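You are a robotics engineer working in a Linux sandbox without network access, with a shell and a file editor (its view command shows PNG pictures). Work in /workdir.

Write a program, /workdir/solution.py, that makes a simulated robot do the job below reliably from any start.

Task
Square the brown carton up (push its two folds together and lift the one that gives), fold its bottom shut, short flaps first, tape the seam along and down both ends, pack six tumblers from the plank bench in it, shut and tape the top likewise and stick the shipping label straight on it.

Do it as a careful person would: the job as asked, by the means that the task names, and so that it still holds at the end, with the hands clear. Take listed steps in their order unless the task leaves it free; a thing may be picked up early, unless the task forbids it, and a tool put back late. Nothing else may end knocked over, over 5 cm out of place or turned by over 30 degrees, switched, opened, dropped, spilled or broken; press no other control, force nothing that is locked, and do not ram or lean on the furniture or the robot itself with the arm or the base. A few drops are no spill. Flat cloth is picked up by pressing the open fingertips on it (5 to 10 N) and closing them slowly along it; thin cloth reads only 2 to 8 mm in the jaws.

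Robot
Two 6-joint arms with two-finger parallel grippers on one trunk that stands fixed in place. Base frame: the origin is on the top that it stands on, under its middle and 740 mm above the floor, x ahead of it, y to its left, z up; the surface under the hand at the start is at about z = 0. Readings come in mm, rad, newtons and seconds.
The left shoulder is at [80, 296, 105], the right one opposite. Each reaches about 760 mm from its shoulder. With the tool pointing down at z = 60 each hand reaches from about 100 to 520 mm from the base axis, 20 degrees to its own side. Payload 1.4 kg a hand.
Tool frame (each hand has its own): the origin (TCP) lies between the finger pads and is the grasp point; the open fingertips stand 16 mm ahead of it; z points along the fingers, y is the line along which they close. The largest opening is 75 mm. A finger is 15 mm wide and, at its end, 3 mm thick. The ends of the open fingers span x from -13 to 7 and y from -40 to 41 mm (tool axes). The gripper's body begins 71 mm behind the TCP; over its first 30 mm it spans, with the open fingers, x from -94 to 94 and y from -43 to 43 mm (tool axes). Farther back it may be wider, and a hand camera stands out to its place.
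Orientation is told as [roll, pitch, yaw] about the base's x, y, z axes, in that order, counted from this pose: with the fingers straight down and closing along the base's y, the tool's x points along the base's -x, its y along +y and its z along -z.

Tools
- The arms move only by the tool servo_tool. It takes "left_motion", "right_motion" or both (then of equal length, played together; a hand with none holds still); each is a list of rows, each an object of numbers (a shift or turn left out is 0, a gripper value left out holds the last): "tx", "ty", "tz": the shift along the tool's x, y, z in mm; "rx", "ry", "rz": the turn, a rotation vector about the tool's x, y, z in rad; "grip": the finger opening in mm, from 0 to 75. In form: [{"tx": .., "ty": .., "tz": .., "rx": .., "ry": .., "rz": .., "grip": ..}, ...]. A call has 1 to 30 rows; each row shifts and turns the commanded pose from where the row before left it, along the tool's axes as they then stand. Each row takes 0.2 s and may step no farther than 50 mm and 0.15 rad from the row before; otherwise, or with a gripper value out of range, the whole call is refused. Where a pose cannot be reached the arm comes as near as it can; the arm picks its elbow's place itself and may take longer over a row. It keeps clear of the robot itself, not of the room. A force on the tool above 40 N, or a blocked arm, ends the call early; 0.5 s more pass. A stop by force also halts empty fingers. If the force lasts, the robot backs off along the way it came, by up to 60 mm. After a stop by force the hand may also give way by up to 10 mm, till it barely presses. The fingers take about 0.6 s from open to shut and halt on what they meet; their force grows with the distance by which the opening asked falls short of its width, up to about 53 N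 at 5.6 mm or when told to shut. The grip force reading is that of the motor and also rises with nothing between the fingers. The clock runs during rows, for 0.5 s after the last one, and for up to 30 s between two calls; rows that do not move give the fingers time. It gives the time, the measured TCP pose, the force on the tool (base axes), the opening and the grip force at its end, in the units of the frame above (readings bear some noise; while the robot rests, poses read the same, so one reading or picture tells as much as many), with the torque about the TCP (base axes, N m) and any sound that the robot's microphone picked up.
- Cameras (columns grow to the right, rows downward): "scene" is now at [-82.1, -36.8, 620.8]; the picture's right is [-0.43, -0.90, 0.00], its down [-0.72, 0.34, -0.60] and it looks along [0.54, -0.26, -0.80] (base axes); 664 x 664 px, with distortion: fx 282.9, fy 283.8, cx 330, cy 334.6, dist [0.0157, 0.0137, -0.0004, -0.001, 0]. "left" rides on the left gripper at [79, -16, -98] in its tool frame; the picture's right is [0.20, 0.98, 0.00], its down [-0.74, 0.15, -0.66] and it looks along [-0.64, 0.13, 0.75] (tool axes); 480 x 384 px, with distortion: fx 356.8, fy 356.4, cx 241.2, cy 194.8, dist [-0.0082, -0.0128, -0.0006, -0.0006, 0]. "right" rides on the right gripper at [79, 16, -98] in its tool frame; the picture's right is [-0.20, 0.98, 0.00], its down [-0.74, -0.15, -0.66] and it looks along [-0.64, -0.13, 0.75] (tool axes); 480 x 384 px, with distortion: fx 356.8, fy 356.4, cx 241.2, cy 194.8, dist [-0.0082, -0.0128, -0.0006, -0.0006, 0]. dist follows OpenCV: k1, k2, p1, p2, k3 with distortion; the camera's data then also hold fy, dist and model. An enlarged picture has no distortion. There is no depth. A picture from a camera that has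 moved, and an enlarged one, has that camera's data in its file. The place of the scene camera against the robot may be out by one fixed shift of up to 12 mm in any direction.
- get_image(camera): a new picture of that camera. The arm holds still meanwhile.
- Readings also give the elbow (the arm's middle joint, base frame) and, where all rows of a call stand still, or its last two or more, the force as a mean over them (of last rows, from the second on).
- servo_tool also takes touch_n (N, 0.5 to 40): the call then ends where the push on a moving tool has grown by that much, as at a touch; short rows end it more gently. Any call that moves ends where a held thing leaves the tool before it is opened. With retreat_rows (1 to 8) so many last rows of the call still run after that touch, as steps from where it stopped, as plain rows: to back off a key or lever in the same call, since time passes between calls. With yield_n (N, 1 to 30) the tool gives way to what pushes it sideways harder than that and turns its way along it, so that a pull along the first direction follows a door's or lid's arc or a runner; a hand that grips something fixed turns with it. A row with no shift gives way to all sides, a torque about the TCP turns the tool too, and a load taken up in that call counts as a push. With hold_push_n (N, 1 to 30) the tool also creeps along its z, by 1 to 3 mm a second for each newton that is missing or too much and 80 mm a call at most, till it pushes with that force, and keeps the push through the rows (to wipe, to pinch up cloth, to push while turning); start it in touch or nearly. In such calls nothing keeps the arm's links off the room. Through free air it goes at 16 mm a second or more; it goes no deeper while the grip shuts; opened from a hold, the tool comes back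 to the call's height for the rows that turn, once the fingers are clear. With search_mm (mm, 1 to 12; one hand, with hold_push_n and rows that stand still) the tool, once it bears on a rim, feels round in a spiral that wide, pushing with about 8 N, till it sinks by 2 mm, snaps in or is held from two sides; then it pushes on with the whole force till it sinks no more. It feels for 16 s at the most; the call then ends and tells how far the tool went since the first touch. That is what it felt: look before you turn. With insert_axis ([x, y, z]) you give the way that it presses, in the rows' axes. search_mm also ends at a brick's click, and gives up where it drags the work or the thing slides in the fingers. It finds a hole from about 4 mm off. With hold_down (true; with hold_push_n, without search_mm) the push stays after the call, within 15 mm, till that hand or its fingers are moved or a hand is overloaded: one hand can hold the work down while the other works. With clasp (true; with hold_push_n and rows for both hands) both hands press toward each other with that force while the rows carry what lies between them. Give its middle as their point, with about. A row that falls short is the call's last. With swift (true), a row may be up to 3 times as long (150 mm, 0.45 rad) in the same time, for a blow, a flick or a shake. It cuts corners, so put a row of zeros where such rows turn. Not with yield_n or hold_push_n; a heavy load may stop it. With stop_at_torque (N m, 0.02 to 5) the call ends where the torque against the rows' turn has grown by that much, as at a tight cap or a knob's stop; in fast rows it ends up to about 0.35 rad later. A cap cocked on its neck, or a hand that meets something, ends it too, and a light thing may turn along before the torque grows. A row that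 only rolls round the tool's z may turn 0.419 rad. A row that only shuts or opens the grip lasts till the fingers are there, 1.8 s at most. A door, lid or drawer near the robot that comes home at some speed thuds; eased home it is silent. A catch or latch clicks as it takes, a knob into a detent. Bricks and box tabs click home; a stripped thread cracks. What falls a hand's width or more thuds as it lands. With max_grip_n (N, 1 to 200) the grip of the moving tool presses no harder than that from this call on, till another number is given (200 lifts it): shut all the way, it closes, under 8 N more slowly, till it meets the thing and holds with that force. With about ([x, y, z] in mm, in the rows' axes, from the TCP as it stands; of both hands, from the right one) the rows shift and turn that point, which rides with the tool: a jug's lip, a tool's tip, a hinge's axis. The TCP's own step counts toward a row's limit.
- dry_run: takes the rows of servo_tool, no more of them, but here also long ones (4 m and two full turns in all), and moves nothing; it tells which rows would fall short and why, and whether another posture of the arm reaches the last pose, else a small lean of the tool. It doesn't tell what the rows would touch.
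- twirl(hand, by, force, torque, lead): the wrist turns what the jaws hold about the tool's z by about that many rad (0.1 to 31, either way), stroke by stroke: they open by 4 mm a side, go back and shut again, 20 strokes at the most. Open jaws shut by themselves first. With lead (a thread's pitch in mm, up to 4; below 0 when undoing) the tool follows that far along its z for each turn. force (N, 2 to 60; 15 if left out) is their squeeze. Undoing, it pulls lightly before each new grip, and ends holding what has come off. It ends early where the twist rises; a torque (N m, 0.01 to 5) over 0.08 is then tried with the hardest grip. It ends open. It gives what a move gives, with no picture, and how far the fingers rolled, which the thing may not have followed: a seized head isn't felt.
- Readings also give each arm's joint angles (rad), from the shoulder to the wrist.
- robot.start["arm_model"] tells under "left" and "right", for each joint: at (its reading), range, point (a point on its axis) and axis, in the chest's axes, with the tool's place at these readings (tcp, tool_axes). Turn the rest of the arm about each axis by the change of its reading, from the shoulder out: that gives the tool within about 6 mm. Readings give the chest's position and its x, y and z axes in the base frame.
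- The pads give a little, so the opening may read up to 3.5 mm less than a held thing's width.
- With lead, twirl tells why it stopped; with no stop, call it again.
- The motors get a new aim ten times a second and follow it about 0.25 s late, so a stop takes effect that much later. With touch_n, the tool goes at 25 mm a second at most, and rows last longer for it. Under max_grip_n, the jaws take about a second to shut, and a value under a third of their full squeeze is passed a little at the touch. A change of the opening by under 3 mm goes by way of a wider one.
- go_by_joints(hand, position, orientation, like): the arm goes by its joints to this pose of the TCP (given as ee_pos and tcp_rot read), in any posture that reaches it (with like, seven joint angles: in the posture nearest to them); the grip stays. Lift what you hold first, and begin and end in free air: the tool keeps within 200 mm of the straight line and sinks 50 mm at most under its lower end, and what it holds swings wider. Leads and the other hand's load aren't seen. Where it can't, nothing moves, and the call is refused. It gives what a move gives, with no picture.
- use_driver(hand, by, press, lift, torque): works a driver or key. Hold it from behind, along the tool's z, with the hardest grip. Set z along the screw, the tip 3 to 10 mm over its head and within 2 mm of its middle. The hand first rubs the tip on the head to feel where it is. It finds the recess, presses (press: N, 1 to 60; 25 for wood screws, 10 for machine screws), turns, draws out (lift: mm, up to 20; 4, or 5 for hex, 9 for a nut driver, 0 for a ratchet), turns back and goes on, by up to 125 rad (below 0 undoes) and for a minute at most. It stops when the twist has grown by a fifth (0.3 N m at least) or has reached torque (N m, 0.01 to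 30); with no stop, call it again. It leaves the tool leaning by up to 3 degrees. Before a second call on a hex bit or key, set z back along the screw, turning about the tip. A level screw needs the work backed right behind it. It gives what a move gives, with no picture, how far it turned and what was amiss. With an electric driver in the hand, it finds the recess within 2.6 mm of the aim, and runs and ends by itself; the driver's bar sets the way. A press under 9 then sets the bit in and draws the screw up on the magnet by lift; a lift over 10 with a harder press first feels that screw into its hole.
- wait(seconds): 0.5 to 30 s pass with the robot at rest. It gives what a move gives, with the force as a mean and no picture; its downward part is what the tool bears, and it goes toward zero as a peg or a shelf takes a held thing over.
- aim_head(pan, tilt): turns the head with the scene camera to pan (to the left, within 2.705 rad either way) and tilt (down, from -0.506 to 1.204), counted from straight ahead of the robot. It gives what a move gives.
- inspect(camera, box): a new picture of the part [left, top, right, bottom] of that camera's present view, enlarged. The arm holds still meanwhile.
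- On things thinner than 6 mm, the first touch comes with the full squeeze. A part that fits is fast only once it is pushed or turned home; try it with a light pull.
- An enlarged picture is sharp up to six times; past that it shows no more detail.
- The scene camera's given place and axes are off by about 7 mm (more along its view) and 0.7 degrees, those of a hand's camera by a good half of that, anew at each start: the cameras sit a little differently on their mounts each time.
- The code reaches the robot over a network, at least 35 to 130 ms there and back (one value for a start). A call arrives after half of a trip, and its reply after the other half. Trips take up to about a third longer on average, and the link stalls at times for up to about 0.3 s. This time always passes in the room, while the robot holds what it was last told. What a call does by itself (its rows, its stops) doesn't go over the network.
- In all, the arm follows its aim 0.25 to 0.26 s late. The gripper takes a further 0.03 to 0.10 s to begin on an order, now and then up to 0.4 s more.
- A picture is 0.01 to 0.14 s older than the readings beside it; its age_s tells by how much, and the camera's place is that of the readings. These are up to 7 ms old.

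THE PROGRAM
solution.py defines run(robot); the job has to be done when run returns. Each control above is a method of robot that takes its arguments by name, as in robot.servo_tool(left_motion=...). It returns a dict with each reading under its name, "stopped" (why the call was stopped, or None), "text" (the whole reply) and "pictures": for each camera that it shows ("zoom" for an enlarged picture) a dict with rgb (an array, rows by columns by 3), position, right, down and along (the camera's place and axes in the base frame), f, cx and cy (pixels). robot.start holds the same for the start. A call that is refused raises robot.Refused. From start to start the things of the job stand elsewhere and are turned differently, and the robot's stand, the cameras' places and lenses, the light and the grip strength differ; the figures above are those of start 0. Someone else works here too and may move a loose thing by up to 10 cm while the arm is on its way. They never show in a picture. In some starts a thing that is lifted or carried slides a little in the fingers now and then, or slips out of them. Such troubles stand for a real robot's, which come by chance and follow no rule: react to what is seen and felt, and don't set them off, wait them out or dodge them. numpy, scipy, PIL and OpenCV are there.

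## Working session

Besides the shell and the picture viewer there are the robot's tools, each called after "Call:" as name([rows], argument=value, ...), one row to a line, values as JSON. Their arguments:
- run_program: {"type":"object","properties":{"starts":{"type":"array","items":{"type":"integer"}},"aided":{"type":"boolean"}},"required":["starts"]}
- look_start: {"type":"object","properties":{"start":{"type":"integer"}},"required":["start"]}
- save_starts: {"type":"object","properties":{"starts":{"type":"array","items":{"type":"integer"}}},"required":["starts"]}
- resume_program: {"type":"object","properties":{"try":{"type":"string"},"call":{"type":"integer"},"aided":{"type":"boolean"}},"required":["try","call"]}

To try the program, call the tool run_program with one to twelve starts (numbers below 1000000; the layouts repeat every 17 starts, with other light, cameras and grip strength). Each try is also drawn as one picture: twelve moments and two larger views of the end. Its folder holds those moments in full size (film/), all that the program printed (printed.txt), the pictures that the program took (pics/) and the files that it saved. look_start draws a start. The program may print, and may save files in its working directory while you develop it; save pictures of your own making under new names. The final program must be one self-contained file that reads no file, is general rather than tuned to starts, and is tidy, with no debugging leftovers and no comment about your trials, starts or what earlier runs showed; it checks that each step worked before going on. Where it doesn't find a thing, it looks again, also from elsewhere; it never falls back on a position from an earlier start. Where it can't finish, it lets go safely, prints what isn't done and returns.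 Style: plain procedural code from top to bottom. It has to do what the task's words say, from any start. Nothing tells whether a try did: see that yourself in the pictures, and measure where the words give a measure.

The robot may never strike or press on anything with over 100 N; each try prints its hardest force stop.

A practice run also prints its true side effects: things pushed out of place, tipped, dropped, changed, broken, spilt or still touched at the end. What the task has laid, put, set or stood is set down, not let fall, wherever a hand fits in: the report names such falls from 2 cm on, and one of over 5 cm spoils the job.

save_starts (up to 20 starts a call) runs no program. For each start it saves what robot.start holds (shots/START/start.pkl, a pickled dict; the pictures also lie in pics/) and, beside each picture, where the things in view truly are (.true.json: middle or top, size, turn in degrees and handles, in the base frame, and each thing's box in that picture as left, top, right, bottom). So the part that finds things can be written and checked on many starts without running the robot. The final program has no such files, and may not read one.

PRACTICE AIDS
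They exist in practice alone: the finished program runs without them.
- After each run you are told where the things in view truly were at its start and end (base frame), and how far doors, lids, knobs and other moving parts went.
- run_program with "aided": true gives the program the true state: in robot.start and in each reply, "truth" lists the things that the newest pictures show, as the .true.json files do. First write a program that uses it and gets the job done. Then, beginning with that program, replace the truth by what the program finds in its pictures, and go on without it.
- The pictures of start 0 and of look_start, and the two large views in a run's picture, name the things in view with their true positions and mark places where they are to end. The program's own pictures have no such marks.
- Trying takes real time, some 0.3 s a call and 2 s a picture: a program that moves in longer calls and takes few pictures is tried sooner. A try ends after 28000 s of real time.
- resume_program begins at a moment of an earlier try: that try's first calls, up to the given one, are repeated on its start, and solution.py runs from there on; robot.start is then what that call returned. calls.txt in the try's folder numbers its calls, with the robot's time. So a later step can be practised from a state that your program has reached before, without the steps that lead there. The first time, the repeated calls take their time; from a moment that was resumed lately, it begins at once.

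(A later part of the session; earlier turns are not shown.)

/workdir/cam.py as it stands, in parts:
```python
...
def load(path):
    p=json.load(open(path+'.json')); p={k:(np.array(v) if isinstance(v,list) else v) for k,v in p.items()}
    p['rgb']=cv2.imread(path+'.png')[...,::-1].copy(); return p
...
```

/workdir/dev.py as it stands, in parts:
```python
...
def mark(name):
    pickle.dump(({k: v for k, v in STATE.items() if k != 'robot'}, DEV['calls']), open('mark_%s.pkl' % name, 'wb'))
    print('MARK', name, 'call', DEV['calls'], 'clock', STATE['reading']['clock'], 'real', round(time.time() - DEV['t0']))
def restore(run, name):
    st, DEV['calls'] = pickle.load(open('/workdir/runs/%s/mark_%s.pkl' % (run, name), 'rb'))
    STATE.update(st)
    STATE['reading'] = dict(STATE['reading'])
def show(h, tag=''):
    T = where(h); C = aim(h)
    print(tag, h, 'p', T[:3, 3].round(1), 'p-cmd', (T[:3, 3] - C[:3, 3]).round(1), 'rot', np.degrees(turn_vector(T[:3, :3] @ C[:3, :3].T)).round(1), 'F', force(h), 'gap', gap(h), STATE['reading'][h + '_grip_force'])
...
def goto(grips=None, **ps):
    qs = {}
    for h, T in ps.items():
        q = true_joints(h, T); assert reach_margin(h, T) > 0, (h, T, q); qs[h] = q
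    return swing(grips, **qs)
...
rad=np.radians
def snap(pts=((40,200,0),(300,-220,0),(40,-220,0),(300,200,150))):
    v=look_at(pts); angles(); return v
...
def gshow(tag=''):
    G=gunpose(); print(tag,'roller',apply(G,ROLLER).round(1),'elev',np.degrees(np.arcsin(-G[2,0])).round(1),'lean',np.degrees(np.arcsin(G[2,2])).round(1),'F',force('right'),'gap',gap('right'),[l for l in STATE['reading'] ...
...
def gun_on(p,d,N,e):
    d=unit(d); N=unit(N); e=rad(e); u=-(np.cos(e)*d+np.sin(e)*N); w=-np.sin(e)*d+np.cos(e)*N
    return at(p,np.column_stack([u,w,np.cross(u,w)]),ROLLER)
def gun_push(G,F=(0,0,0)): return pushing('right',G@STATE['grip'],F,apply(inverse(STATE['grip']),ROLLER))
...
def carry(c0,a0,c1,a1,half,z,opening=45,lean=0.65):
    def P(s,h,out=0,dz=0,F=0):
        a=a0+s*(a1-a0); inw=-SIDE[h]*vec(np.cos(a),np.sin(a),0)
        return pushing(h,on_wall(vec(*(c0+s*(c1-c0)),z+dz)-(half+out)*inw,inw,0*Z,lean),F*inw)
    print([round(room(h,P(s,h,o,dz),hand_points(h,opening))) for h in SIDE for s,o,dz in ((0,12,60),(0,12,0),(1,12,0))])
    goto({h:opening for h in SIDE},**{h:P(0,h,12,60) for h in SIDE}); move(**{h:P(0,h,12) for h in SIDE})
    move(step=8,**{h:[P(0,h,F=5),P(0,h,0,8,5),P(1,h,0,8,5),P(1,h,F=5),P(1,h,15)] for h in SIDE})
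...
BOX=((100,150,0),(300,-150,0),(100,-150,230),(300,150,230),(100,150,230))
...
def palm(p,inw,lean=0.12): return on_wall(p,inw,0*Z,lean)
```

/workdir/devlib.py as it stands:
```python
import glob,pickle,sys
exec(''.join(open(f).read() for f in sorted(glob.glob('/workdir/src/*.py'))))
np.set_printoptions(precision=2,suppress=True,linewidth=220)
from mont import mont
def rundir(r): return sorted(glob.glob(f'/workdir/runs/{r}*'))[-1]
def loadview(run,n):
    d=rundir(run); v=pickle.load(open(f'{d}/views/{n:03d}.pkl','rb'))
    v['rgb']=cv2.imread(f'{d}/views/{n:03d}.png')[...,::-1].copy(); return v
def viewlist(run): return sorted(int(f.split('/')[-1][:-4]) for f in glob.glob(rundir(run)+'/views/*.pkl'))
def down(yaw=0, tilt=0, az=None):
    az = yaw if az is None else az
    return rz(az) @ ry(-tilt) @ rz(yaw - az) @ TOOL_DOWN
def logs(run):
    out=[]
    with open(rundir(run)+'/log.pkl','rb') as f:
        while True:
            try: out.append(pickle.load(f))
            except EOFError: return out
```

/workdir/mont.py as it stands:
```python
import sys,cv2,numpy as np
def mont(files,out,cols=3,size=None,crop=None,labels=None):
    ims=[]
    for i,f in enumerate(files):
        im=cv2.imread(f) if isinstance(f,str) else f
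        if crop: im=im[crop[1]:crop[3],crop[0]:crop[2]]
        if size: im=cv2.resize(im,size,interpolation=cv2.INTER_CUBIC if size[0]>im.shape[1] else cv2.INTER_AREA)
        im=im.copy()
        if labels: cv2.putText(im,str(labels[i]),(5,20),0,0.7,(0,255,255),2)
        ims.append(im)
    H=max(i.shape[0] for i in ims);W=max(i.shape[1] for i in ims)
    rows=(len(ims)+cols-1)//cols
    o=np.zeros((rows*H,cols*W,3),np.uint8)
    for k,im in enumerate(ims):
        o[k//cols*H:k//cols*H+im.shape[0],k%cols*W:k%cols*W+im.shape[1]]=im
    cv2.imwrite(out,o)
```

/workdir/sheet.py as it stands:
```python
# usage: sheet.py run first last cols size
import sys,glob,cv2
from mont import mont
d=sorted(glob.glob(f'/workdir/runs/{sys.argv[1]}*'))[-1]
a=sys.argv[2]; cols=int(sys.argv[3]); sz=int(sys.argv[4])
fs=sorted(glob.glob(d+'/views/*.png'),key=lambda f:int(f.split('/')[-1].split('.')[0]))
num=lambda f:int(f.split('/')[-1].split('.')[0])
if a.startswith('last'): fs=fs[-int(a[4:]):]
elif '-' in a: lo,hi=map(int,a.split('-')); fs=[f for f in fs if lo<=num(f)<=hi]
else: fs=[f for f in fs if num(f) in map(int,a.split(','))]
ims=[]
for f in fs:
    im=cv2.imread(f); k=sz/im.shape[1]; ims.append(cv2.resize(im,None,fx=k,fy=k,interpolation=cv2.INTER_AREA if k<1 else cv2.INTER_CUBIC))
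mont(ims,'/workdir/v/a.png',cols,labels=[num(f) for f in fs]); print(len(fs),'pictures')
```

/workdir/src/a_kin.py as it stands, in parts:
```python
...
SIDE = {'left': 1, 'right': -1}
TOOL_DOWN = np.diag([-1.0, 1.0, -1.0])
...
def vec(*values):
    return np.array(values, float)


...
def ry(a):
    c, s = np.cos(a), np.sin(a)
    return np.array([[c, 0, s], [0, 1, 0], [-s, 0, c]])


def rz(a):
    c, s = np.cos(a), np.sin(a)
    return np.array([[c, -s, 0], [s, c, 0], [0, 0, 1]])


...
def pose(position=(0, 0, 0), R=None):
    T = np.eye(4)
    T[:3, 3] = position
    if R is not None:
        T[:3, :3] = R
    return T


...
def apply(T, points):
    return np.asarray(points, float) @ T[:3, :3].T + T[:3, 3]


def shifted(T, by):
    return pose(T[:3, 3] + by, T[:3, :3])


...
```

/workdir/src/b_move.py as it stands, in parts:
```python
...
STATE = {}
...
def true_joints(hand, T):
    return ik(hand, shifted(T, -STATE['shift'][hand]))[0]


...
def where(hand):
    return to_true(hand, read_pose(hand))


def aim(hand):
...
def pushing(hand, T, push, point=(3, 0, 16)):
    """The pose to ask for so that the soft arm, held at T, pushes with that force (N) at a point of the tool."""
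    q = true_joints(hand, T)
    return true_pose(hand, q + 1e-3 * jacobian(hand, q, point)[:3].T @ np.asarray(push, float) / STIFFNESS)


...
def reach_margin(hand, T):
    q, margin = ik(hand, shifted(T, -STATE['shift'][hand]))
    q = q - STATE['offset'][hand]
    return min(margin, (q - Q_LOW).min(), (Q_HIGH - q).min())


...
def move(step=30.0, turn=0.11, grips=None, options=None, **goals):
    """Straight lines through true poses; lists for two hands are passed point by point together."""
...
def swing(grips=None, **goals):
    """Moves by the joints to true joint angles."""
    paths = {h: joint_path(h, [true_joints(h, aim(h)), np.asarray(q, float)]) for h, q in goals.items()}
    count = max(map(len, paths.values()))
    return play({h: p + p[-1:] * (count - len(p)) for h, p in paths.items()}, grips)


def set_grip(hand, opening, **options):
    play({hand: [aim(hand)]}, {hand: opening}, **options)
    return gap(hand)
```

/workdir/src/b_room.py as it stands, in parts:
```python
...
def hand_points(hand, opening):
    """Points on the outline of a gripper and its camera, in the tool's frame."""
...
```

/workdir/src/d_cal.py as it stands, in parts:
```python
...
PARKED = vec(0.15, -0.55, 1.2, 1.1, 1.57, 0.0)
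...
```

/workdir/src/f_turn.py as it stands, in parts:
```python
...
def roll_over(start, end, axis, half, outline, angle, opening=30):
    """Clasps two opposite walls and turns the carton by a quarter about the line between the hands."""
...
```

View /workdir/v/a.png

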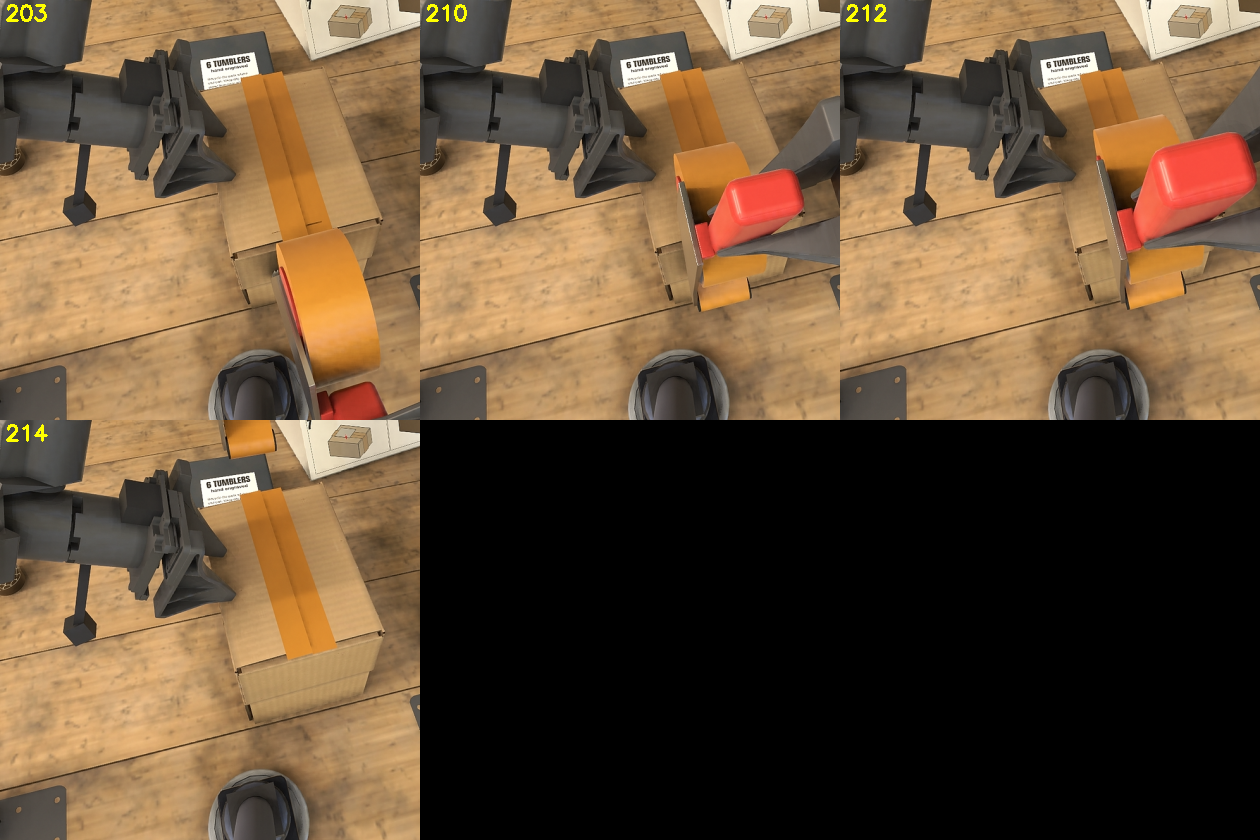

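```bash
cd /workdir; cat > e.py <<'E'
def experiment():
    restore('032_start2','near')
    d=-X; H=164; c=vec(208,-69,0)
    K=lambda s,z,e,F=(0,0,0): gun_push(gun_on(c+s*d+z*Z,d,Z,e),F)
    PL=lambda y,z,F=0,lean=0.1,x=-25: pushing('left',palm(c+vec(x,y,H+4+z),-Y,lean),(0,0,-F),(7,0,16+min(y,0)))
    def go(*ks,step=8):
        move(right=[K(*k) for k in ks],step=step,turn=0.06); gshow()
    move(left=PL(55,0,13,0.5,0),step=12); show('left')
    go((104,H+12,30,-4*Z))
    go((112,H+12,30,-2*Z),(126,H+8,30),(126,H-20,30))
    go((116,H-20,30,-3*d))
    go((116,H-20,30,-6*d-1*Z)); snap(BOX)
    go((116,H-55,30,-6*d-1*Z)); snap(BOX)
    mark('down')
    go((116,H-55,20,-6*d-1*Z))
    go((116,H-20,20,-6*d))
    go((116,H-55,20,-6*d-1*Z)); snap(BOX)
    for e in (40,52):
        go((116,H-55,e,-4*d))
    go((135,H-55,50),(145,H+30,55))
    go((0,H+70,90),(-130,H+50,90),step=20); snap(BOX)
E
./b
```

```text
MARK down call 206 clock 383.90000000000003 real 0
   call 207 right room 3 (row 5/5)
   call 208 right room 3 (row 5/5)
   call 209 right room 3 (row 1/5)
   call 211 right room 5 (row 1/9)
MARK end call 215 clock 402.59999999999997 real 1
```

Call:
resume_program(try="032_start2", call=198, aided=true)

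```text
start 2: the program ran to its end; ended at 402 s after 17 calls; force stops 0; side effects: carton front bottom is still touched; tape gun is still touched; picture: runs/035_start2/film.png
truly, at the start (base frame, mm): tumbler middle [269.0, 6.0, 29.0], turned -106.0 degrees; brown carton inside top [144.0, -153.0, 74.0], turned -86.0 degrees; tumbler middle [337.0, 95.0, 29.0], turned -98.0 degrees; tumbler middle [184.0, 84.0, 29.0], turned -82.0 degrees; tumbler middle [309.0, 208.0, 29.0], turned -109.0 degrees; tumbler middle [212.0, 179.0, 29.0], turned -66.0 degrees; tumbler middle [186.0, 9.0, 29.0], turned -96.0 degrees; shipping label middle [384.0, -43.0, 75.0], turned -92.0 degrees; brown carton back top flap middle [275.0, -283.0, 11.0], turned to 0.0 degrees (shut 90.0, open 0.0); carton leaflet middle [591.0, -367.0, 133.0], turned -81.0 degrees; brown carton back wall middle [194.0, -289.0, 11.0], turned to 178.0 degrees (shut 90.0, open 0.0); brown carton front top flap middle [264.0, -143.0, 2.0], turned to 0.0 degrees (shut 90.0, open 0.0); brown carton left top flap middle [258.0, -114.0, 8.0], turned to 0.0 degrees (shut 90.0, open 0.0); label feeder middle [417.0, -45.0, 38.0], turned -92.0 degrees; red tape gun middle [173.0, -487.0, 29.0], turned 15.0 degrees; brown carton left wall middle [181.0, -120.0, 8.0], turned to 2.0 degrees (shut 90.0, open 0.0)
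truly, at the end (base frame, mm): brown carton middle [211.0, -6.0, 116.0], turned -178.0 degrees; brown carton inside top [214.0, -78.0, 156.0], turned -178.0 degrees; tumbler middle [301.0, 434.0, 29.0], turned 2.0 degrees; tumbler middle [217.0, 434.0, 29.0], turned -21.0 degrees; tumbler middle [379.0, 356.0, 29.0], turned -12.0 degrees; tumbler middle [300.0, 357.0, 29.0], turned -37.0 degrees; tumbler middle [381.0, 277.0, 29.0], turned -33.0 degrees; shipping label middle [384.0, -43.0, 75.0], turned -92.0 degrees; brown carton front bottom flap middle [212.0, -42.0, 163.0], turned to 87.9 degrees (shut 90.0, open 0.0); red tape gun middle [393.0, -68.0, 359.0], turned -171.0 degrees; brown carton left bottom flap middle [280.0, -75.0, 158.0], turned to 89.7 degrees (shut 90.0, open 0.0); brown carton right bottom flap middle [147.0, -80.0, 158.0], turned to 89.7 degrees (shut 90.0, open 0.0); brown carton back bottom flap middle [215.0, -114.0, 162.0], turned to 90.0 degrees (shut 90.0, open 0.0); brown carton left wall middle [315.0, -74.0, 116.0], turned to 89.8 degrees (shut 90.0, open 0.0); brown carton right wall middle [112.0, -81.0, 116.0], turned to 89.8 degrees (shut 90.0, open 0.0); brown carton front top flap middle [211.0, -7.0, 35.0], turned to 1.1 degrees (shut 90.0, open 0.0)
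truly, parts that move: brown carton back top flap turns from 90 (shut) to 0 (open) degrees: 0 at the start, 0 to 0 on the way, 0 at the end; brown carton back wall turns from 90 (shut) to 0 (open) degrees: 178 at the start, 90.2 to 178 on the way, 90.2 at the end; brown carton front top flap turns from 90 (shut) to 0 (open) degrees: 0 at the start, 0 to 2.7 on the way, 1.1 at the end; brown carton left top flap turns from 90 (shut) to 0 (open) degrees: 0 at the start, 0 to 0 on the way, 0 at the end; brown carton left wall turns from 90 (shut) to 0 (open) degrees: 2 at the start, 2 to 89.8 on the way, 89.8 at the end; brown carton front bottom flap turns from 90 (shut) to 0 (open) degrees: 87.9 at the start, 87.9 to 87.9 on the way, 87.9 at the end; brown carton left bottom flap turns from 90 (shut) to 0 (open) degrees: 89.9 at the start, 89.7 to 89.9 on the way, 89.7 at the end; brown carton right bottom flap turns from 90 (shut) to 0 (open) degrees: 89.9 at the start, 89.7 to 89.9 on the way, 89.7 at the end
 left p [203.9  -1.7 174.8] p-cmd [ 16.7 -44.6  68.2] rot [-16.3  -6.9  -2.1] F [-0.2 -0.1 13.8] gap 50.1 0.0
 roller [108.2 -67.7 177.7] elev 30.2 lean 0.4 F [0.5 0.3 1.5] gap 21.9 []
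 roller [ 81.3 -66.1 143.3] elev 30.5 lean 0.2 F [-3.6 -1.4 -0.3] gap 21.9 []
 roller [ 92.3 -68.4 145.1] elev 30.5 lean -0.1 F [-5.2 -2.4 -1.4] gap 21.9 ['heard: rip']
 roller [ 94.8 -70.  144.6] elev 29.8 lean 0.2 F [-7.7 -0.4 -2.8] gap 21.9 []
   C=([207,-4,116.0],-179,90) Fb=87.9 Ft=2.3 I=([209,-76,156.0],-179,None) Kb=90.1 L=89.8 Lb=89.8 R=89.8 Rb=89.8
 roller [ 97.7 -69.3 111.1] elev 29.4 lean 0.2 F [-6.6 -1.9 -2.8] gap 21.9 ['heard: rip']
   C=([211,-6,116.0],-178,90) Fb=87.9 Ft=1.3 I=([213,-77,156.0],-178,None) Kb=90.1 L=89.8 Lb=89.8 R=89.8 Rb=89.8
MARK down call 206 clock 383.5 real 16
 roller [ 95.7 -68.  105.4] elev 20.6 lean 0.2 F [-2.3  0.3 -4.8] gap 21.9 []
 roller [ 97.6 -67.9 143. ] elev 19.6 lean -0.0 F [-4.  -0.2 -6.2] gap 21.9 []
 roller [ 95.9 -67.4 110.2] elev 19.8 lean -0.2 F [-5.4  1.2 -1.5] gap 21.9 []
   C=([211,-6,116.0],-178,90) Fb=87.9 Ft=1.3 I=([213,-77,156.0],-178,None) Kb=90.1 L=89.8 Lb=89.7 R=89.8 Rb=89.7
 roller [ 98.9 -70.  108.7] elev 38.7 lean 0.5 F [-4.5  0.1 -6.1] gap 21.9 []
 roller [ 98.9 -68.  109.4] elev 50.3 lean 0.6 F [-3.7 -2.5 -9.9] gap 21.9 ['heard: snap']
 roller [ 61.9 -66.5 192.1] elev 55.4 lean -0.0 F [ 1.  -0.4 -5.8] gap 21.9 []
 roller [337.9 -69.2 214.6] elev 88.9 lean 0.8 F [ -5.5   0.9 -11.6] gap 21.9 []
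   C=([211,-6,116.0],-178,90) Fb=87.9 Ft=1.1 I=([214,-78,156.0],-178,None) Kb=90.0 L=89.8 Lb=89.7 R=89.8 Rb=89.7
MARK end call 215 clock 402.0 real 57
```

```bash
cd /workdir; python3 sheet.py 035 last4 2 480
```

```text
4 pictures
```

View /workdir/v/a.png

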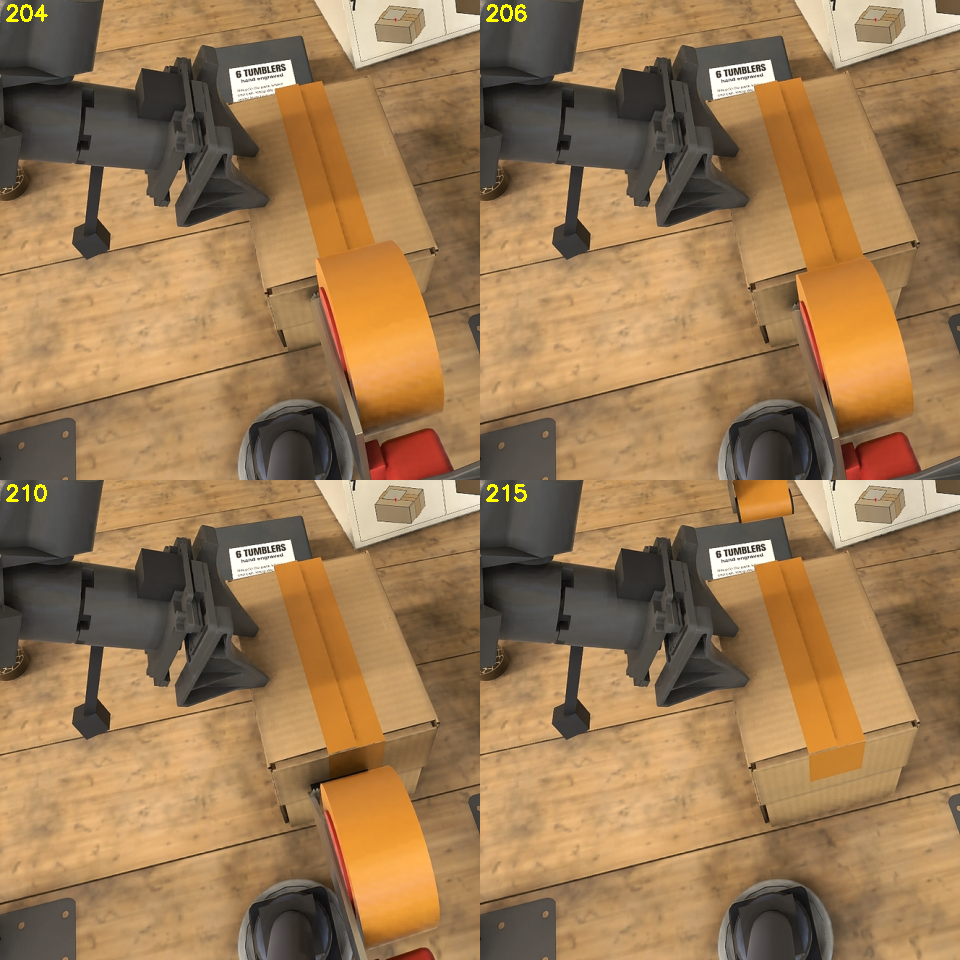

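```bash
cd /workdir
cat > e.py <<'E'
def experiment():
    restore('035_start2','end')
    move(left=shifted(where('left'),vec(0,30,90))); swing(left=PARKED)
    q=true_joints('right',aim('right')); q[0]=-0.7; swing(right=q)
    G=pose((87,-527,29),rz(rad(15))); T=G@STATE['grip']
    goto(right=shifted(T,110*Z)); move(right=shifted(T,10*Z),step=15); move(right=shifted(T,-3*Z),step=5); show('right')
    STATE['load']['right']=(0,None); move(right=T,step=5); show('right')
    set_grip('right',65); move(right=shifted(T,90*Z)); swing(right=PARKED)
    snap(BOX); mark('taped')
    c0=vec(214,-78); c1=vec(200,-3)
    carry(c0,rad(92),c1,rad(90),74,116,opening=30,lean=0.6); snap(BOX)
    outline=np.array([(s*104,0,z) for s in (1,-1) for z in (-116,48)],float)
    roll_over(c1,c1,Y,74,outline,np.pi/2); snap(BOX)
    mark('half')
    roll_over(c1,c1,Y,74,outline@ry(np.pi/2).T,np.pi/2); snap(BOX)
    swing(left=PARKED,right=PARKED); snap(BOX)
E
./b
```

```text
MARK taped call 226 clock 428.4000000000001 real 1
[88, 64, 21, 5, 28, 46]
   call 227 right room 5 (row 17/17)
clasp left 29 0.4 [30. 37. 37.]
clasp right 35 0.45 [37. 30. 37.]
MARK half call 241 clock 454.40000000000015 real 3
clasp left 29 0.35 [30. 37. 37.]
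clasp right 36 0.35 [37. 37. 37.]
MARK end call 254 clock 473.00000000000017 real 5
```

Call:
resume_program(try="035_start2", call=215, aided=true)

```text
start 2: the program ran to its end; ended at 476 s after 39 calls; force stops 0; side effects: none; picture: runs/036_start2/film.png
truly, at the start (base frame, mm): tumbler middle [269.0, 6.0, 29.0], turned -106.0 degrees; brown carton inside top [144.0, -153.0, 74.0], turned -86.0 degrees; tumbler middle [337.0, 95.0, 29.0], turned -98.0 degrees; tumbler middle [184.0, 84.0, 29.0], turned -82.0 degrees; tumbler middle [309.0, 208.0, 29.0], turned -109.0 degrees; tumbler middle [212.0, 179.0, 29.0], turned -66.0 degrees; tumbler middle [186.0, 9.0, 29.0], turned -96.0 degrees; shipping label middle [384.0, -43.0, 75.0], turned -92.0 degrees; brown carton back top flap middle [275.0, -283.0, 11.0], turned to 0.0 degrees (shut 90.0, open 0.0); carton leaflet middle [591.0, -367.0, 133.0], turned -81.0 degrees; brown carton back wall middle [194.0, -289.0, 11.0], turned to 178.0 degrees (shut 90.0, open 0.0); brown carton front top flap middle [264.0, -143.0, 2.0], turned to 0.0 degrees (shut 90.0, open 0.0); brown carton left top flap middle [258.0, -114.0, 8.0], turned to 0.0 degrees (shut 90.0, open 0.0); label feeder middle [417.0, -45.0, 38.0], turned -92.0 degrees; red tape gun middle [173.0, -487.0, 29.0], turned 15.0 degrees; brown carton left wall middle [181.0, -120.0, 8.0], turned to 2.0 degrees (shut 90.0, open 0.0)
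truly, at the end (base frame, mm): brown carton middle [195.0, 68.0, 47.0], turned -1.0 degrees; tumbler middle [378.0, 433.0, 29.0], turned -65.0 degrees; brown carton inside top [195.0, -6.0, 11.0], turned -1.0 degrees; tumbler middle [301.0, 434.0, 29.0], turned 2.0 degrees; tumbler middle [217.0, 434.0, 29.0], turned -21.0 degrees; tumbler middle [379.0, 356.0, 29.0], turned -12.0 degrees; tumbler middle [300.0, 357.0, 29.0], turned -37.0 degrees; tumbler middle [381.0, 277.0, 29.0], turned -33.0 degrees; shipping label middle [384.0, -43.0, 75.0], turned -92.0 degrees; brown carton front top flap middle [195.0, 70.0, 129.0], turned to 1.5 degrees (shut 90.0, open 0.0); brown carton back top flap middle [194.0, -72.0, 134.0], turned to 1.5 degrees (shut 90.0, open 0.0); brown carton right top flap middle [297.0, -2.0, 128.0], turned to -0.2 degrees (shut 90.0, open 0.0)
truly, parts that move: brown carton back top flap turns from 90 (shut) to 0 (open) degrees: 0 at the start, 0 to 5.7 on the way, 1.5 at the end; brown carton back wall turns from 90 (shut) to 0 (open) degrees: 178 at the start, 90.2 to 178 on the way, 90.2 at the end; brown carton front top flap turns from 90 (shut) to 0 (open) degrees: 0 at the start, 0 to 2 on the way, 1.5 at the end; brown carton left top flap turns from 90 (shut) to 0 (open) degrees: 0 at the start, 0 to 1.3 on the way, 1.3 at the end; brown carton left wall turns from 90 (shut) to 0 (open) degrees: 2 at the start, 2 to 89.8 on the way, 89.8 at the end; brown carton front bottom flap turns from 90 (shut) to 0 (open) degrees: 87.9 at the start, 87.8 to 87.9 on the way, 87.8 at the end; brown carton right bottom flap turns from 90 (shut) to 0 (open) degrees: 89.9 at the start, 89.7 to 89.9 on the way, 89.7 at the end; brown carton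 back bottom flap turns from 90 (shut) to 0 (open) degrees: 90.2 at the start, 89.8 to 90.2 on the way, 89.8 at the end
 right p [ 117.4 -520.3   30.6] p-cmd [ 2.9 -0.6  4.5] rot [-0.9 -0.   0.2] F [ 0.3 -0.5 -1.9] gap 21.9 56.8
 right p [ 116.7 -520.1   30.5] p-cmd [ 2.2 -0.4  1.4] rot [-0.7  0.1 -0. ] F [ 0.6 -0.7 -1.4] gap 21.9 57.0
   C=([211,-5,117.0],-178,90) Fb=87.9 I=([214,-77,156.0],-178,None) K=90.2 Kb=90.0 L=89.8 Lb=89.7 R=89.8 Rb=89.7
MARK taped call 226 clock 428.5 real 78
[88, 64, 21, 5, 28, 46]
   C=([199,66,117.0],-179,90) Fb=87.9 Ft=2.0 I=([200,-5,156.0],-179,None) K=90.2 Kb=89.9 Kt=0.0 L=89.8 Lb=89.7 Rb=89.7
clasp left 29 0.4 [30. 37. 37.]
clasp right 35 0.45 [37. 30. 37.]
   C=([203,67,116.0],-179,90) Fb=87.9 Ft=0.6 I=([205,-5,156.0],-179,None) K=90.2 Kb=89.9 Kt=0.2 Lb=89.7 R=89.8 Rb=89.7
   C=([193,67,152.0],176,83) Fb=87.8 Ft=0.5 I=([223,1,190.0],176,None) K=90.2 Kb=89.9 Kt=0.2 R=89.8 Rb=89.7 Rt=-0.2
 left p [199.8  89.6 172.3] p-cmd [ -7.   21.3 -26.6] rot [8.4 4.  2.9] F [-2.   7.7 -2.8] gap 30.7 0.1
 right p [206.8 -90.7 183.6] p-cmd [  4.2 -11.8 -12.8] rot [-5.1  0.7 -2.8] F [-3.1 -5.3 -3.7] gap 30.2 0.1
   C=([187,67,103.0],92,86) Fb=87.8 Ft=0.5 K=90.2 Kb=89.9 Kt=0.2 L=89.8 R=89.8 Rb=89.7 Rt=-0.2
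   C=([186,67,104.0],-87,90) Fb=87.8 Ft=0.5 K=90.2 Kb=89.9 Kt=0.2 L=89.8 R=89.8 Rb=89.7 Rt=-0.2
MARK half call 241 clock 456.0 real 112
clasp left 29 0.35 [30. 37. 37.]
clasp right 36 0.35 [37. 37. 37.]
   C=([191,69,104.0],-74,90) Fb=87.8 Ft=0.5 K=90.2 Kb=89.8 Kt=1.7 L=89.8 R=89.8 Rb=89.7 Rt=-0.2
   C=([189,66,128.0],-1,91) Fb=87.8 Ft=1.9 I=([218,-6,101.0],-1,None) K=90.2 Kb=89.8 Kt=5.7 Lb=89.7 R=89.8 Rb=89.7
 left p [201.7  86.8 131.8] p-cmd [ -6.3  18.2 -20.7] rot [6.3 3.9 2.6] F [-2.3  9.5 -0.3] gap 30.7 0.0
 right p [204.  -92.8 136.2] p-cmd [ -2.7 -18.4 -15.3] rot [-6.   1.3 -1.9] F [ -2.8 -10.7   0.2] gap 30.2 0.0
   C=([195,66,57.0],-1,89) Fb=87.8 Ft=2.0 I=([197,-6,18.0],-1,None) K=90.2 Kb=89.8 Kt=1.5 Lb=89.7 R=89.8 Rb=89.7
   C=([195,68,47.0],-1,88) Fb=87.8 Ft=1.5 I=([195,-6,11.0],-1,None) K=90.2 Kb=89.8 Kt=1.5 Lt=1.3 R=89.8 Rt=-0.2
   C=([195,68,47.0],-1,88) Ft=1.5 I=([195,-6,11.0],-1,None) Kt=1.5 Rt=-0.2
MARK end call 254 clock 476.0 real 136
```

```bash
cd /workdir; python3 sheet.py 036 last12 4 340
```

```text
11 pictures
```

View /workdir/v/a.png

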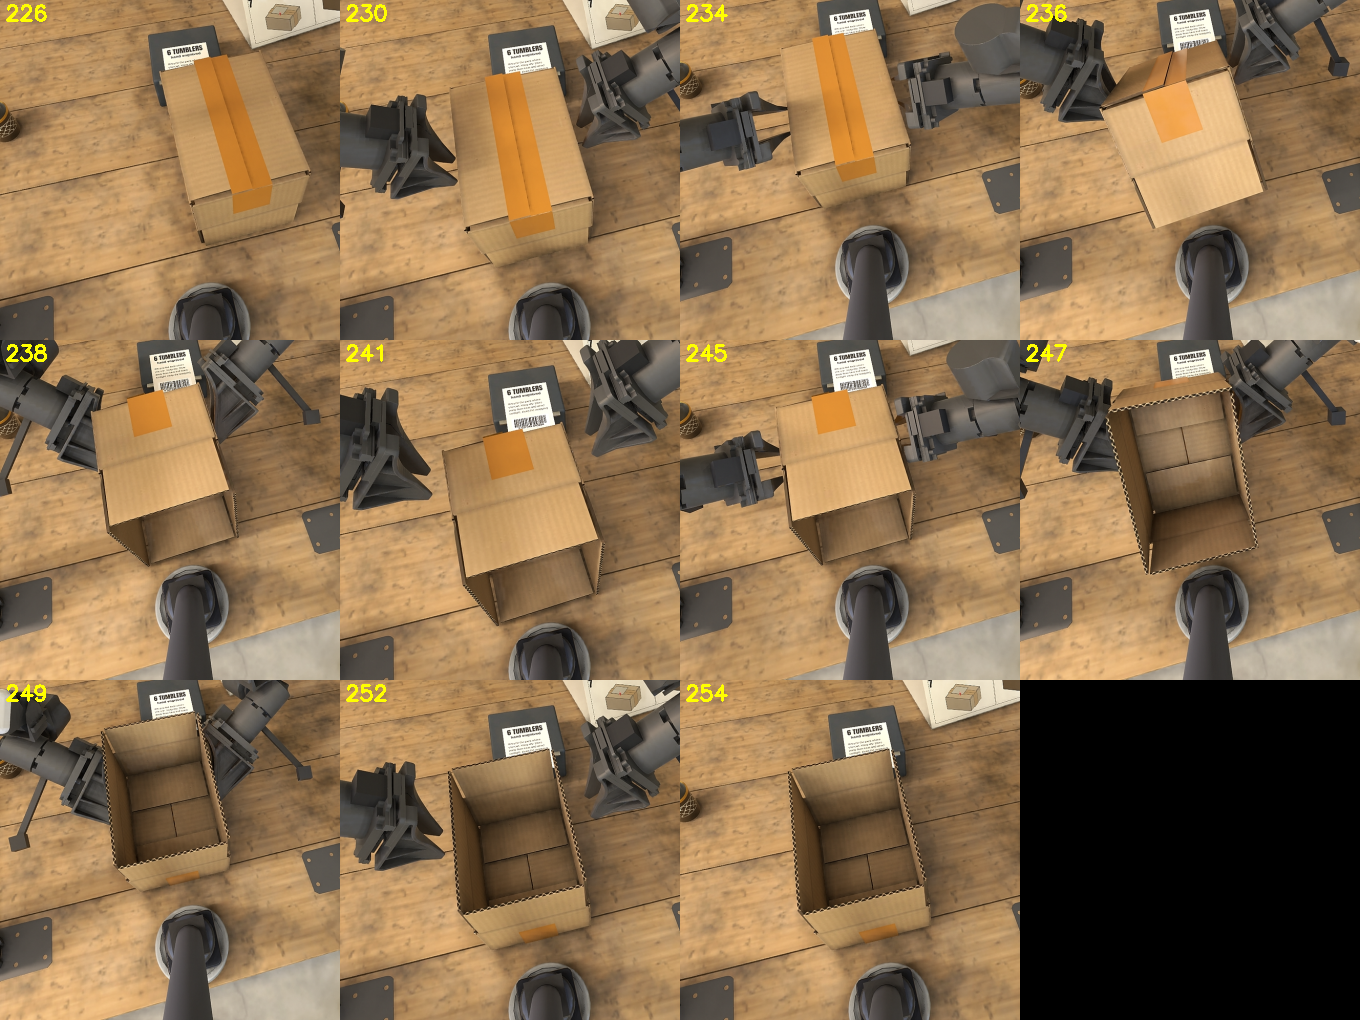

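```bash
cd /workdir
cat > t.py <<'E'
from devlib import *
STATE.update(sag=np.zeros(6), load={h:(0,None) for h in SIDE}, offset={h:np.zeros(6) for h in SIDE}, shift={h:np.zeros(3) for h in SIDE})
def dense(hand,g):
    P=hand_points(hand,g); side=-16*SIDE[hand]
    ex=[(x,side*x/90,z) for x in np.arange(5,90,6) for z in (-118,)]
    ex+=[(x,s*(g/2+th),z) for s in (1,-1) for z,th,x0 in ((0,4.5,-19),(-8,6,-27),(-25,11,-45)) for x in np.linspace(x0,7,5)]
    return np.vstack([P,ex])
C=vec(195,-5,0); RIM=168
def carton_clear(P):
    q=P-C; a=np.abs(q[...,0])-102; b=np.abs(q[...,1])-72
    d=np.abs(np.where((a>0)&(b>0),np.hypot(a,b),np.maximum(a,b)))-2
    up=q[...,2]-RIM
    return np.where(up>0,np.hypot(np.maximum(d,0),up),np.where((np.maximum(a,b)>0)&(np.arange(P.shape[-2])<44),-d-4,d)).min(-1)
for hand in ('left',):
    P=dense(hand,56)
    for zz in (59,65):
      print(hand,zz)
      for y in (42,35,27,-27,-35,-42):
        row=[]
        for x in (-70,-58,-45,0,45,58,70):
            best=(-99,0,0)
            for az in np.arange(-180,180,10):
                for t in np.arange(-0.5,0.51,0.1):
                    R=rz(np.radians(az))@ry(-t)@TOOL_DOWN; T=pose(C+[x,y,zz],R)
                    W=apply(T,P); c=carton_clear(W)
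                    if c>best[0] and reach_margin(hand,T)>0.08 and W[P[:,2]<-50,2].min()>75: best=(c,az,t)
            row.append('%3d(%4d,%4.1f)'%best)
        print(y,*row)
E
python3 t.py
```

```text
left 59
42  -3( -40,-0.4)  -3( -40,-0.4)   1( -70,-0.1)  10( -90,-0.1)   1(-110,-0.1)  -3(-140,-0.4)  -3(-140,-0.4)
35  -4( -40,-0.2)  -4( -40,-0.2)   0( -90,-0.1)   9( -90,-0.0)   0( -90,-0.1)  -4(-140,-0.2)  -4(-140,-0.2)
27  -2( -30,-0.2)  -2( -30,-0.2)   0( -90,-0.0)   4( -90,-0.0)   0( -90,-0.0)  -2(-150,-0.2)  -2(-150,-0.2)
-27  -2(  30,-0.2)  -2(  30,-0.2)  -2(  30,-0.2)  -5(  40,-0.0)  -9( -90, 0.5) -12(-180,-0.4) -12(-180,-0.4)
-35  -4(  40,-0.2)  -4(  40,-0.2)  -4(  40,-0.2)  -4(  50,-0.1) -17( -90, 0.5) -20(-180,-0.4) -20(-180,-0.4)
-42  -3(  40,-0.4)  -3(  40,-0.4)  -3(  40,-0.4)  -7(  50,-0.2) -24( -90, 0.5) -27(-180,-0.4) -27(-180,-0.4)
left 65
42  -3( -40,-0.4)  -3( -40,-0.4)   1( -70,-0.1)  15( -90,-0.0)   1(-110,-0.1)  -3(-140,-0.4)  -3(-140,-0.4)
35  -4( -40,-0.2)  -4( -40,-0.2)   0( -90,-0.1)  12( -90,-0.0)   0( -90,-0.1)  -4(-140,-0.2)  -4(-140,-0.2)
27  -2( -30,-0.2)  -2( -30,-0.2)   0( -90,-0.0)  10( -90, 0.1)   0( -90,-0.0)  -2(-150,-0.2)  -2(-150,-0.2)
-27  -2(  30,-0.2)  -2(  30,-0.2)  -2(  30,-0.2)  -5(  40,-0.0)  -9( -90, 0.5) -12(-180,-0.4) -12(-180,-0.4)
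-35  -4(  40,-0.2)  -4(  40,-0.2)  -4(  40,-0.2)  -4(  50,-0.1) -17( -90, 0.5) -20(-180,-0.4) -20(-180,-0.4)
-42  -3(  40,-0.4)  -3(  40,-0.4)  -3(  40,-0.4)  -7(  50,-0.2) -24( -90, 0.5) -27(-180,-0.4) -27(-180,-0.4)
```

```bash
cd /workdir; ls shots/0 shots/0/pics; cat > t.py <<'E'
import json,glob,numpy as np,cv2
from mont import mont
ims=[]
for s in range(17):
    th={}
    for f in glob.glob(f'shots/{s}/**/*.true.json',recursive=True):
        d=json.load(open(f)); d=d if isinstance(d,list) else d.get('things',d)
        for t in d:
            p=t.get('centre') or t.get('top'); th[(t['name'],tuple(p))]=t
    im=np.full((420,440,3),255,np.uint8); P=lambda x,y:(int(160-y*0.33),int(330-x*0.33))
    def poly(c,yaw,a,b,col):
        u=np.array([np.cos(np.radians(yaw)),np.sin(np.radians(yaw))]); w=np.array([-u[1],u[0]])
        cv2.polylines(im,[np.array([P(*(np.array(c[:2])+i*a*u+j*b*w)) for i,j in ((1,1),(1,-1),(-1,-1),(-1,1))])],True,col,1)
    for y in (300,-300): cv2.circle(im,P(60,y),17,(90,90,90),-1)
    cv2.circle(im,P(0,0),14,(90,90,90),-1); poly((195,-5),0,104,74,(0,180,0))
    out=[]
    for (n,p),t in th.items():
        if n=='tumbler': cv2.circle(im,P(*p[:2]),8,(0,120,255),-1); out.append('T(%d,%d)'%p[:2])
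        elif n=='label feeder': poly(p,t['yaw'],60,59,(0,0,0)); out.append('F(%d,%d,%d)'%(*p[:2],t['yaw']))
        elif n=='shipping label': poly(p,t['yaw'],38,50,(255,0,0)); out.append('L(%d,%d)'%p[:2])
        elif 'tape gun' in n: poly(p,t['yaw'],153,60,(0,0,255)); out.append('G(%d,%d,%d)'%(*p[:2],t['yaw']))
        elif 'leaflet' in n: poly(p,t['yaw'],t['size'][0]/2,t['size'][1]/2,(200,0,200)); out.append('S(%d,%d)'%p[:2])
        elif n=='brown carton inside':
            u=np.array([np.cos(np.radians(t['yaw'])),np.sin(np.radians(t['yaw']))]); out.append('I(%d,%d,%d)'%(*p[:2],t['yaw']))
        elif n=='brown carton back wall': 
            yw=[k['yaw'] for k in th.values() if k['name']=='brown carton inside']
            if yw:
                u=np.array([np.cos(np.radians(yw[0])),np.sin(np.radians(yw[0]))]); poly(np.array(p[:2])-70*u,yw[0],170,115,(0,80,140))
    print(s,' '.join(sorted(out))); ims.append(im)
mont(ims,'v/a.png',5,labels=list(range(17)))
E
python3 t.py
```

```text
shots/0:
pics
start.pkl

shots/0/pics:
000_left.json
000_left.png
000_left.true.json
000_right.json
000_right.png
000_right.true.json
000_scene.json
000_scene.png
000_scene.true.json
0 F(436,-109,-40) I(215,-459,-48) L(414,-134) T(171,-127) T(250,-197) T(272,-50) T(315,-142) T(351,-256) T(475,-276)
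1 F(462,52,-114) G(258,-422,5) I(70,-47,-88) L(432,66) S(606,-262) T(124,98) T(195,112) T(228,220) T(308,283) T(309,158) T(353,-70)
2 F(417,-45,-92) G(173,-487,15) I(144,-153,-86) L(384,-43) S(591,-367) T(184,84) T(186,9) T(212,179) T(269,6) T(309,208) T(337,95)
3 F(421,-173,-45) L(398,-196) T(111,-76) T(168,-18) T(226,-190) T(283,-133) T(346,-245) T(414,-317)
4 F(492,-243,-45) L(469,-267) T(182,-146) T(239,-204) T(239,-89) T(296,-146) T(354,-204) T(400,-301)
5 F(492,-243,-45) L(469,-267) T(182,-146) T(239,-204) T(239,-89) T(296,-261) T(354,-204) T(515,-372)
6 F(394,-89,-65) L(364,-103) T(183,-140) T(19,-126) T(261,-50) T(266,-179) T(318,9) T(354,-227)
7 I(334,-538,-52) L(540,-337) T(252,-217) T(310,-160) T(310,-274) T(367,-217) T(424,-274) T(494,-409)
8 F(492,-243,-45) L(469,-267) T(182,-146) T(239,-204) T(239,-89) T(296,-146) T(296,-261) T(354,-204)
9 F(344,26,-81) G(194,-430,0) I(94,-78,-91) L(312,22) S(588,-196) T(189,83) T(199,161) T(208,301) T(278,168) T(343,-130) T(369,267)
10 F(330,-163,-84) G(219,-500,-8) I(109,-148,-82) L(297,-167) S(616,-335) T(152,91) T(163,197) T(193,18) T(275,144) T(302,-44) T(333,63)
11 F(492,-243,-45) L(469,-267) T(182,-146) T(239,-204) T(239,-89) T(296,-146) T(296,-261) T(354,-204)
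12 I(299,-513,-26) L(552,-396) T(236,-200) T(297,-277) T(309,-126) T(376,-321) T(398,-177) T(450,-280)
13 F(492,-243,-45) L(469,-267) S(802,-287) T(182,-146) T(239,-204) T(239,-89) T(296,-146) T(296,-261) T(354,-204)
14 F(492,-243,-45) L(469,-267) T(182,-146) T(239,-204) T(239,-89) T(296,-146) T(296,-261) T(354,-204)
15 F(492,-243,-45) L(469,-267) T(182,-146) T(239,-204) T(239,-89) T(296,-146) T(296,-261) T(354,-204)
16 F(492,-243,-45) L(469,-267) T(182,-146) T(239,-204) T(239,-89) T(296,-146) T(296,-261) T(354,-204)
```

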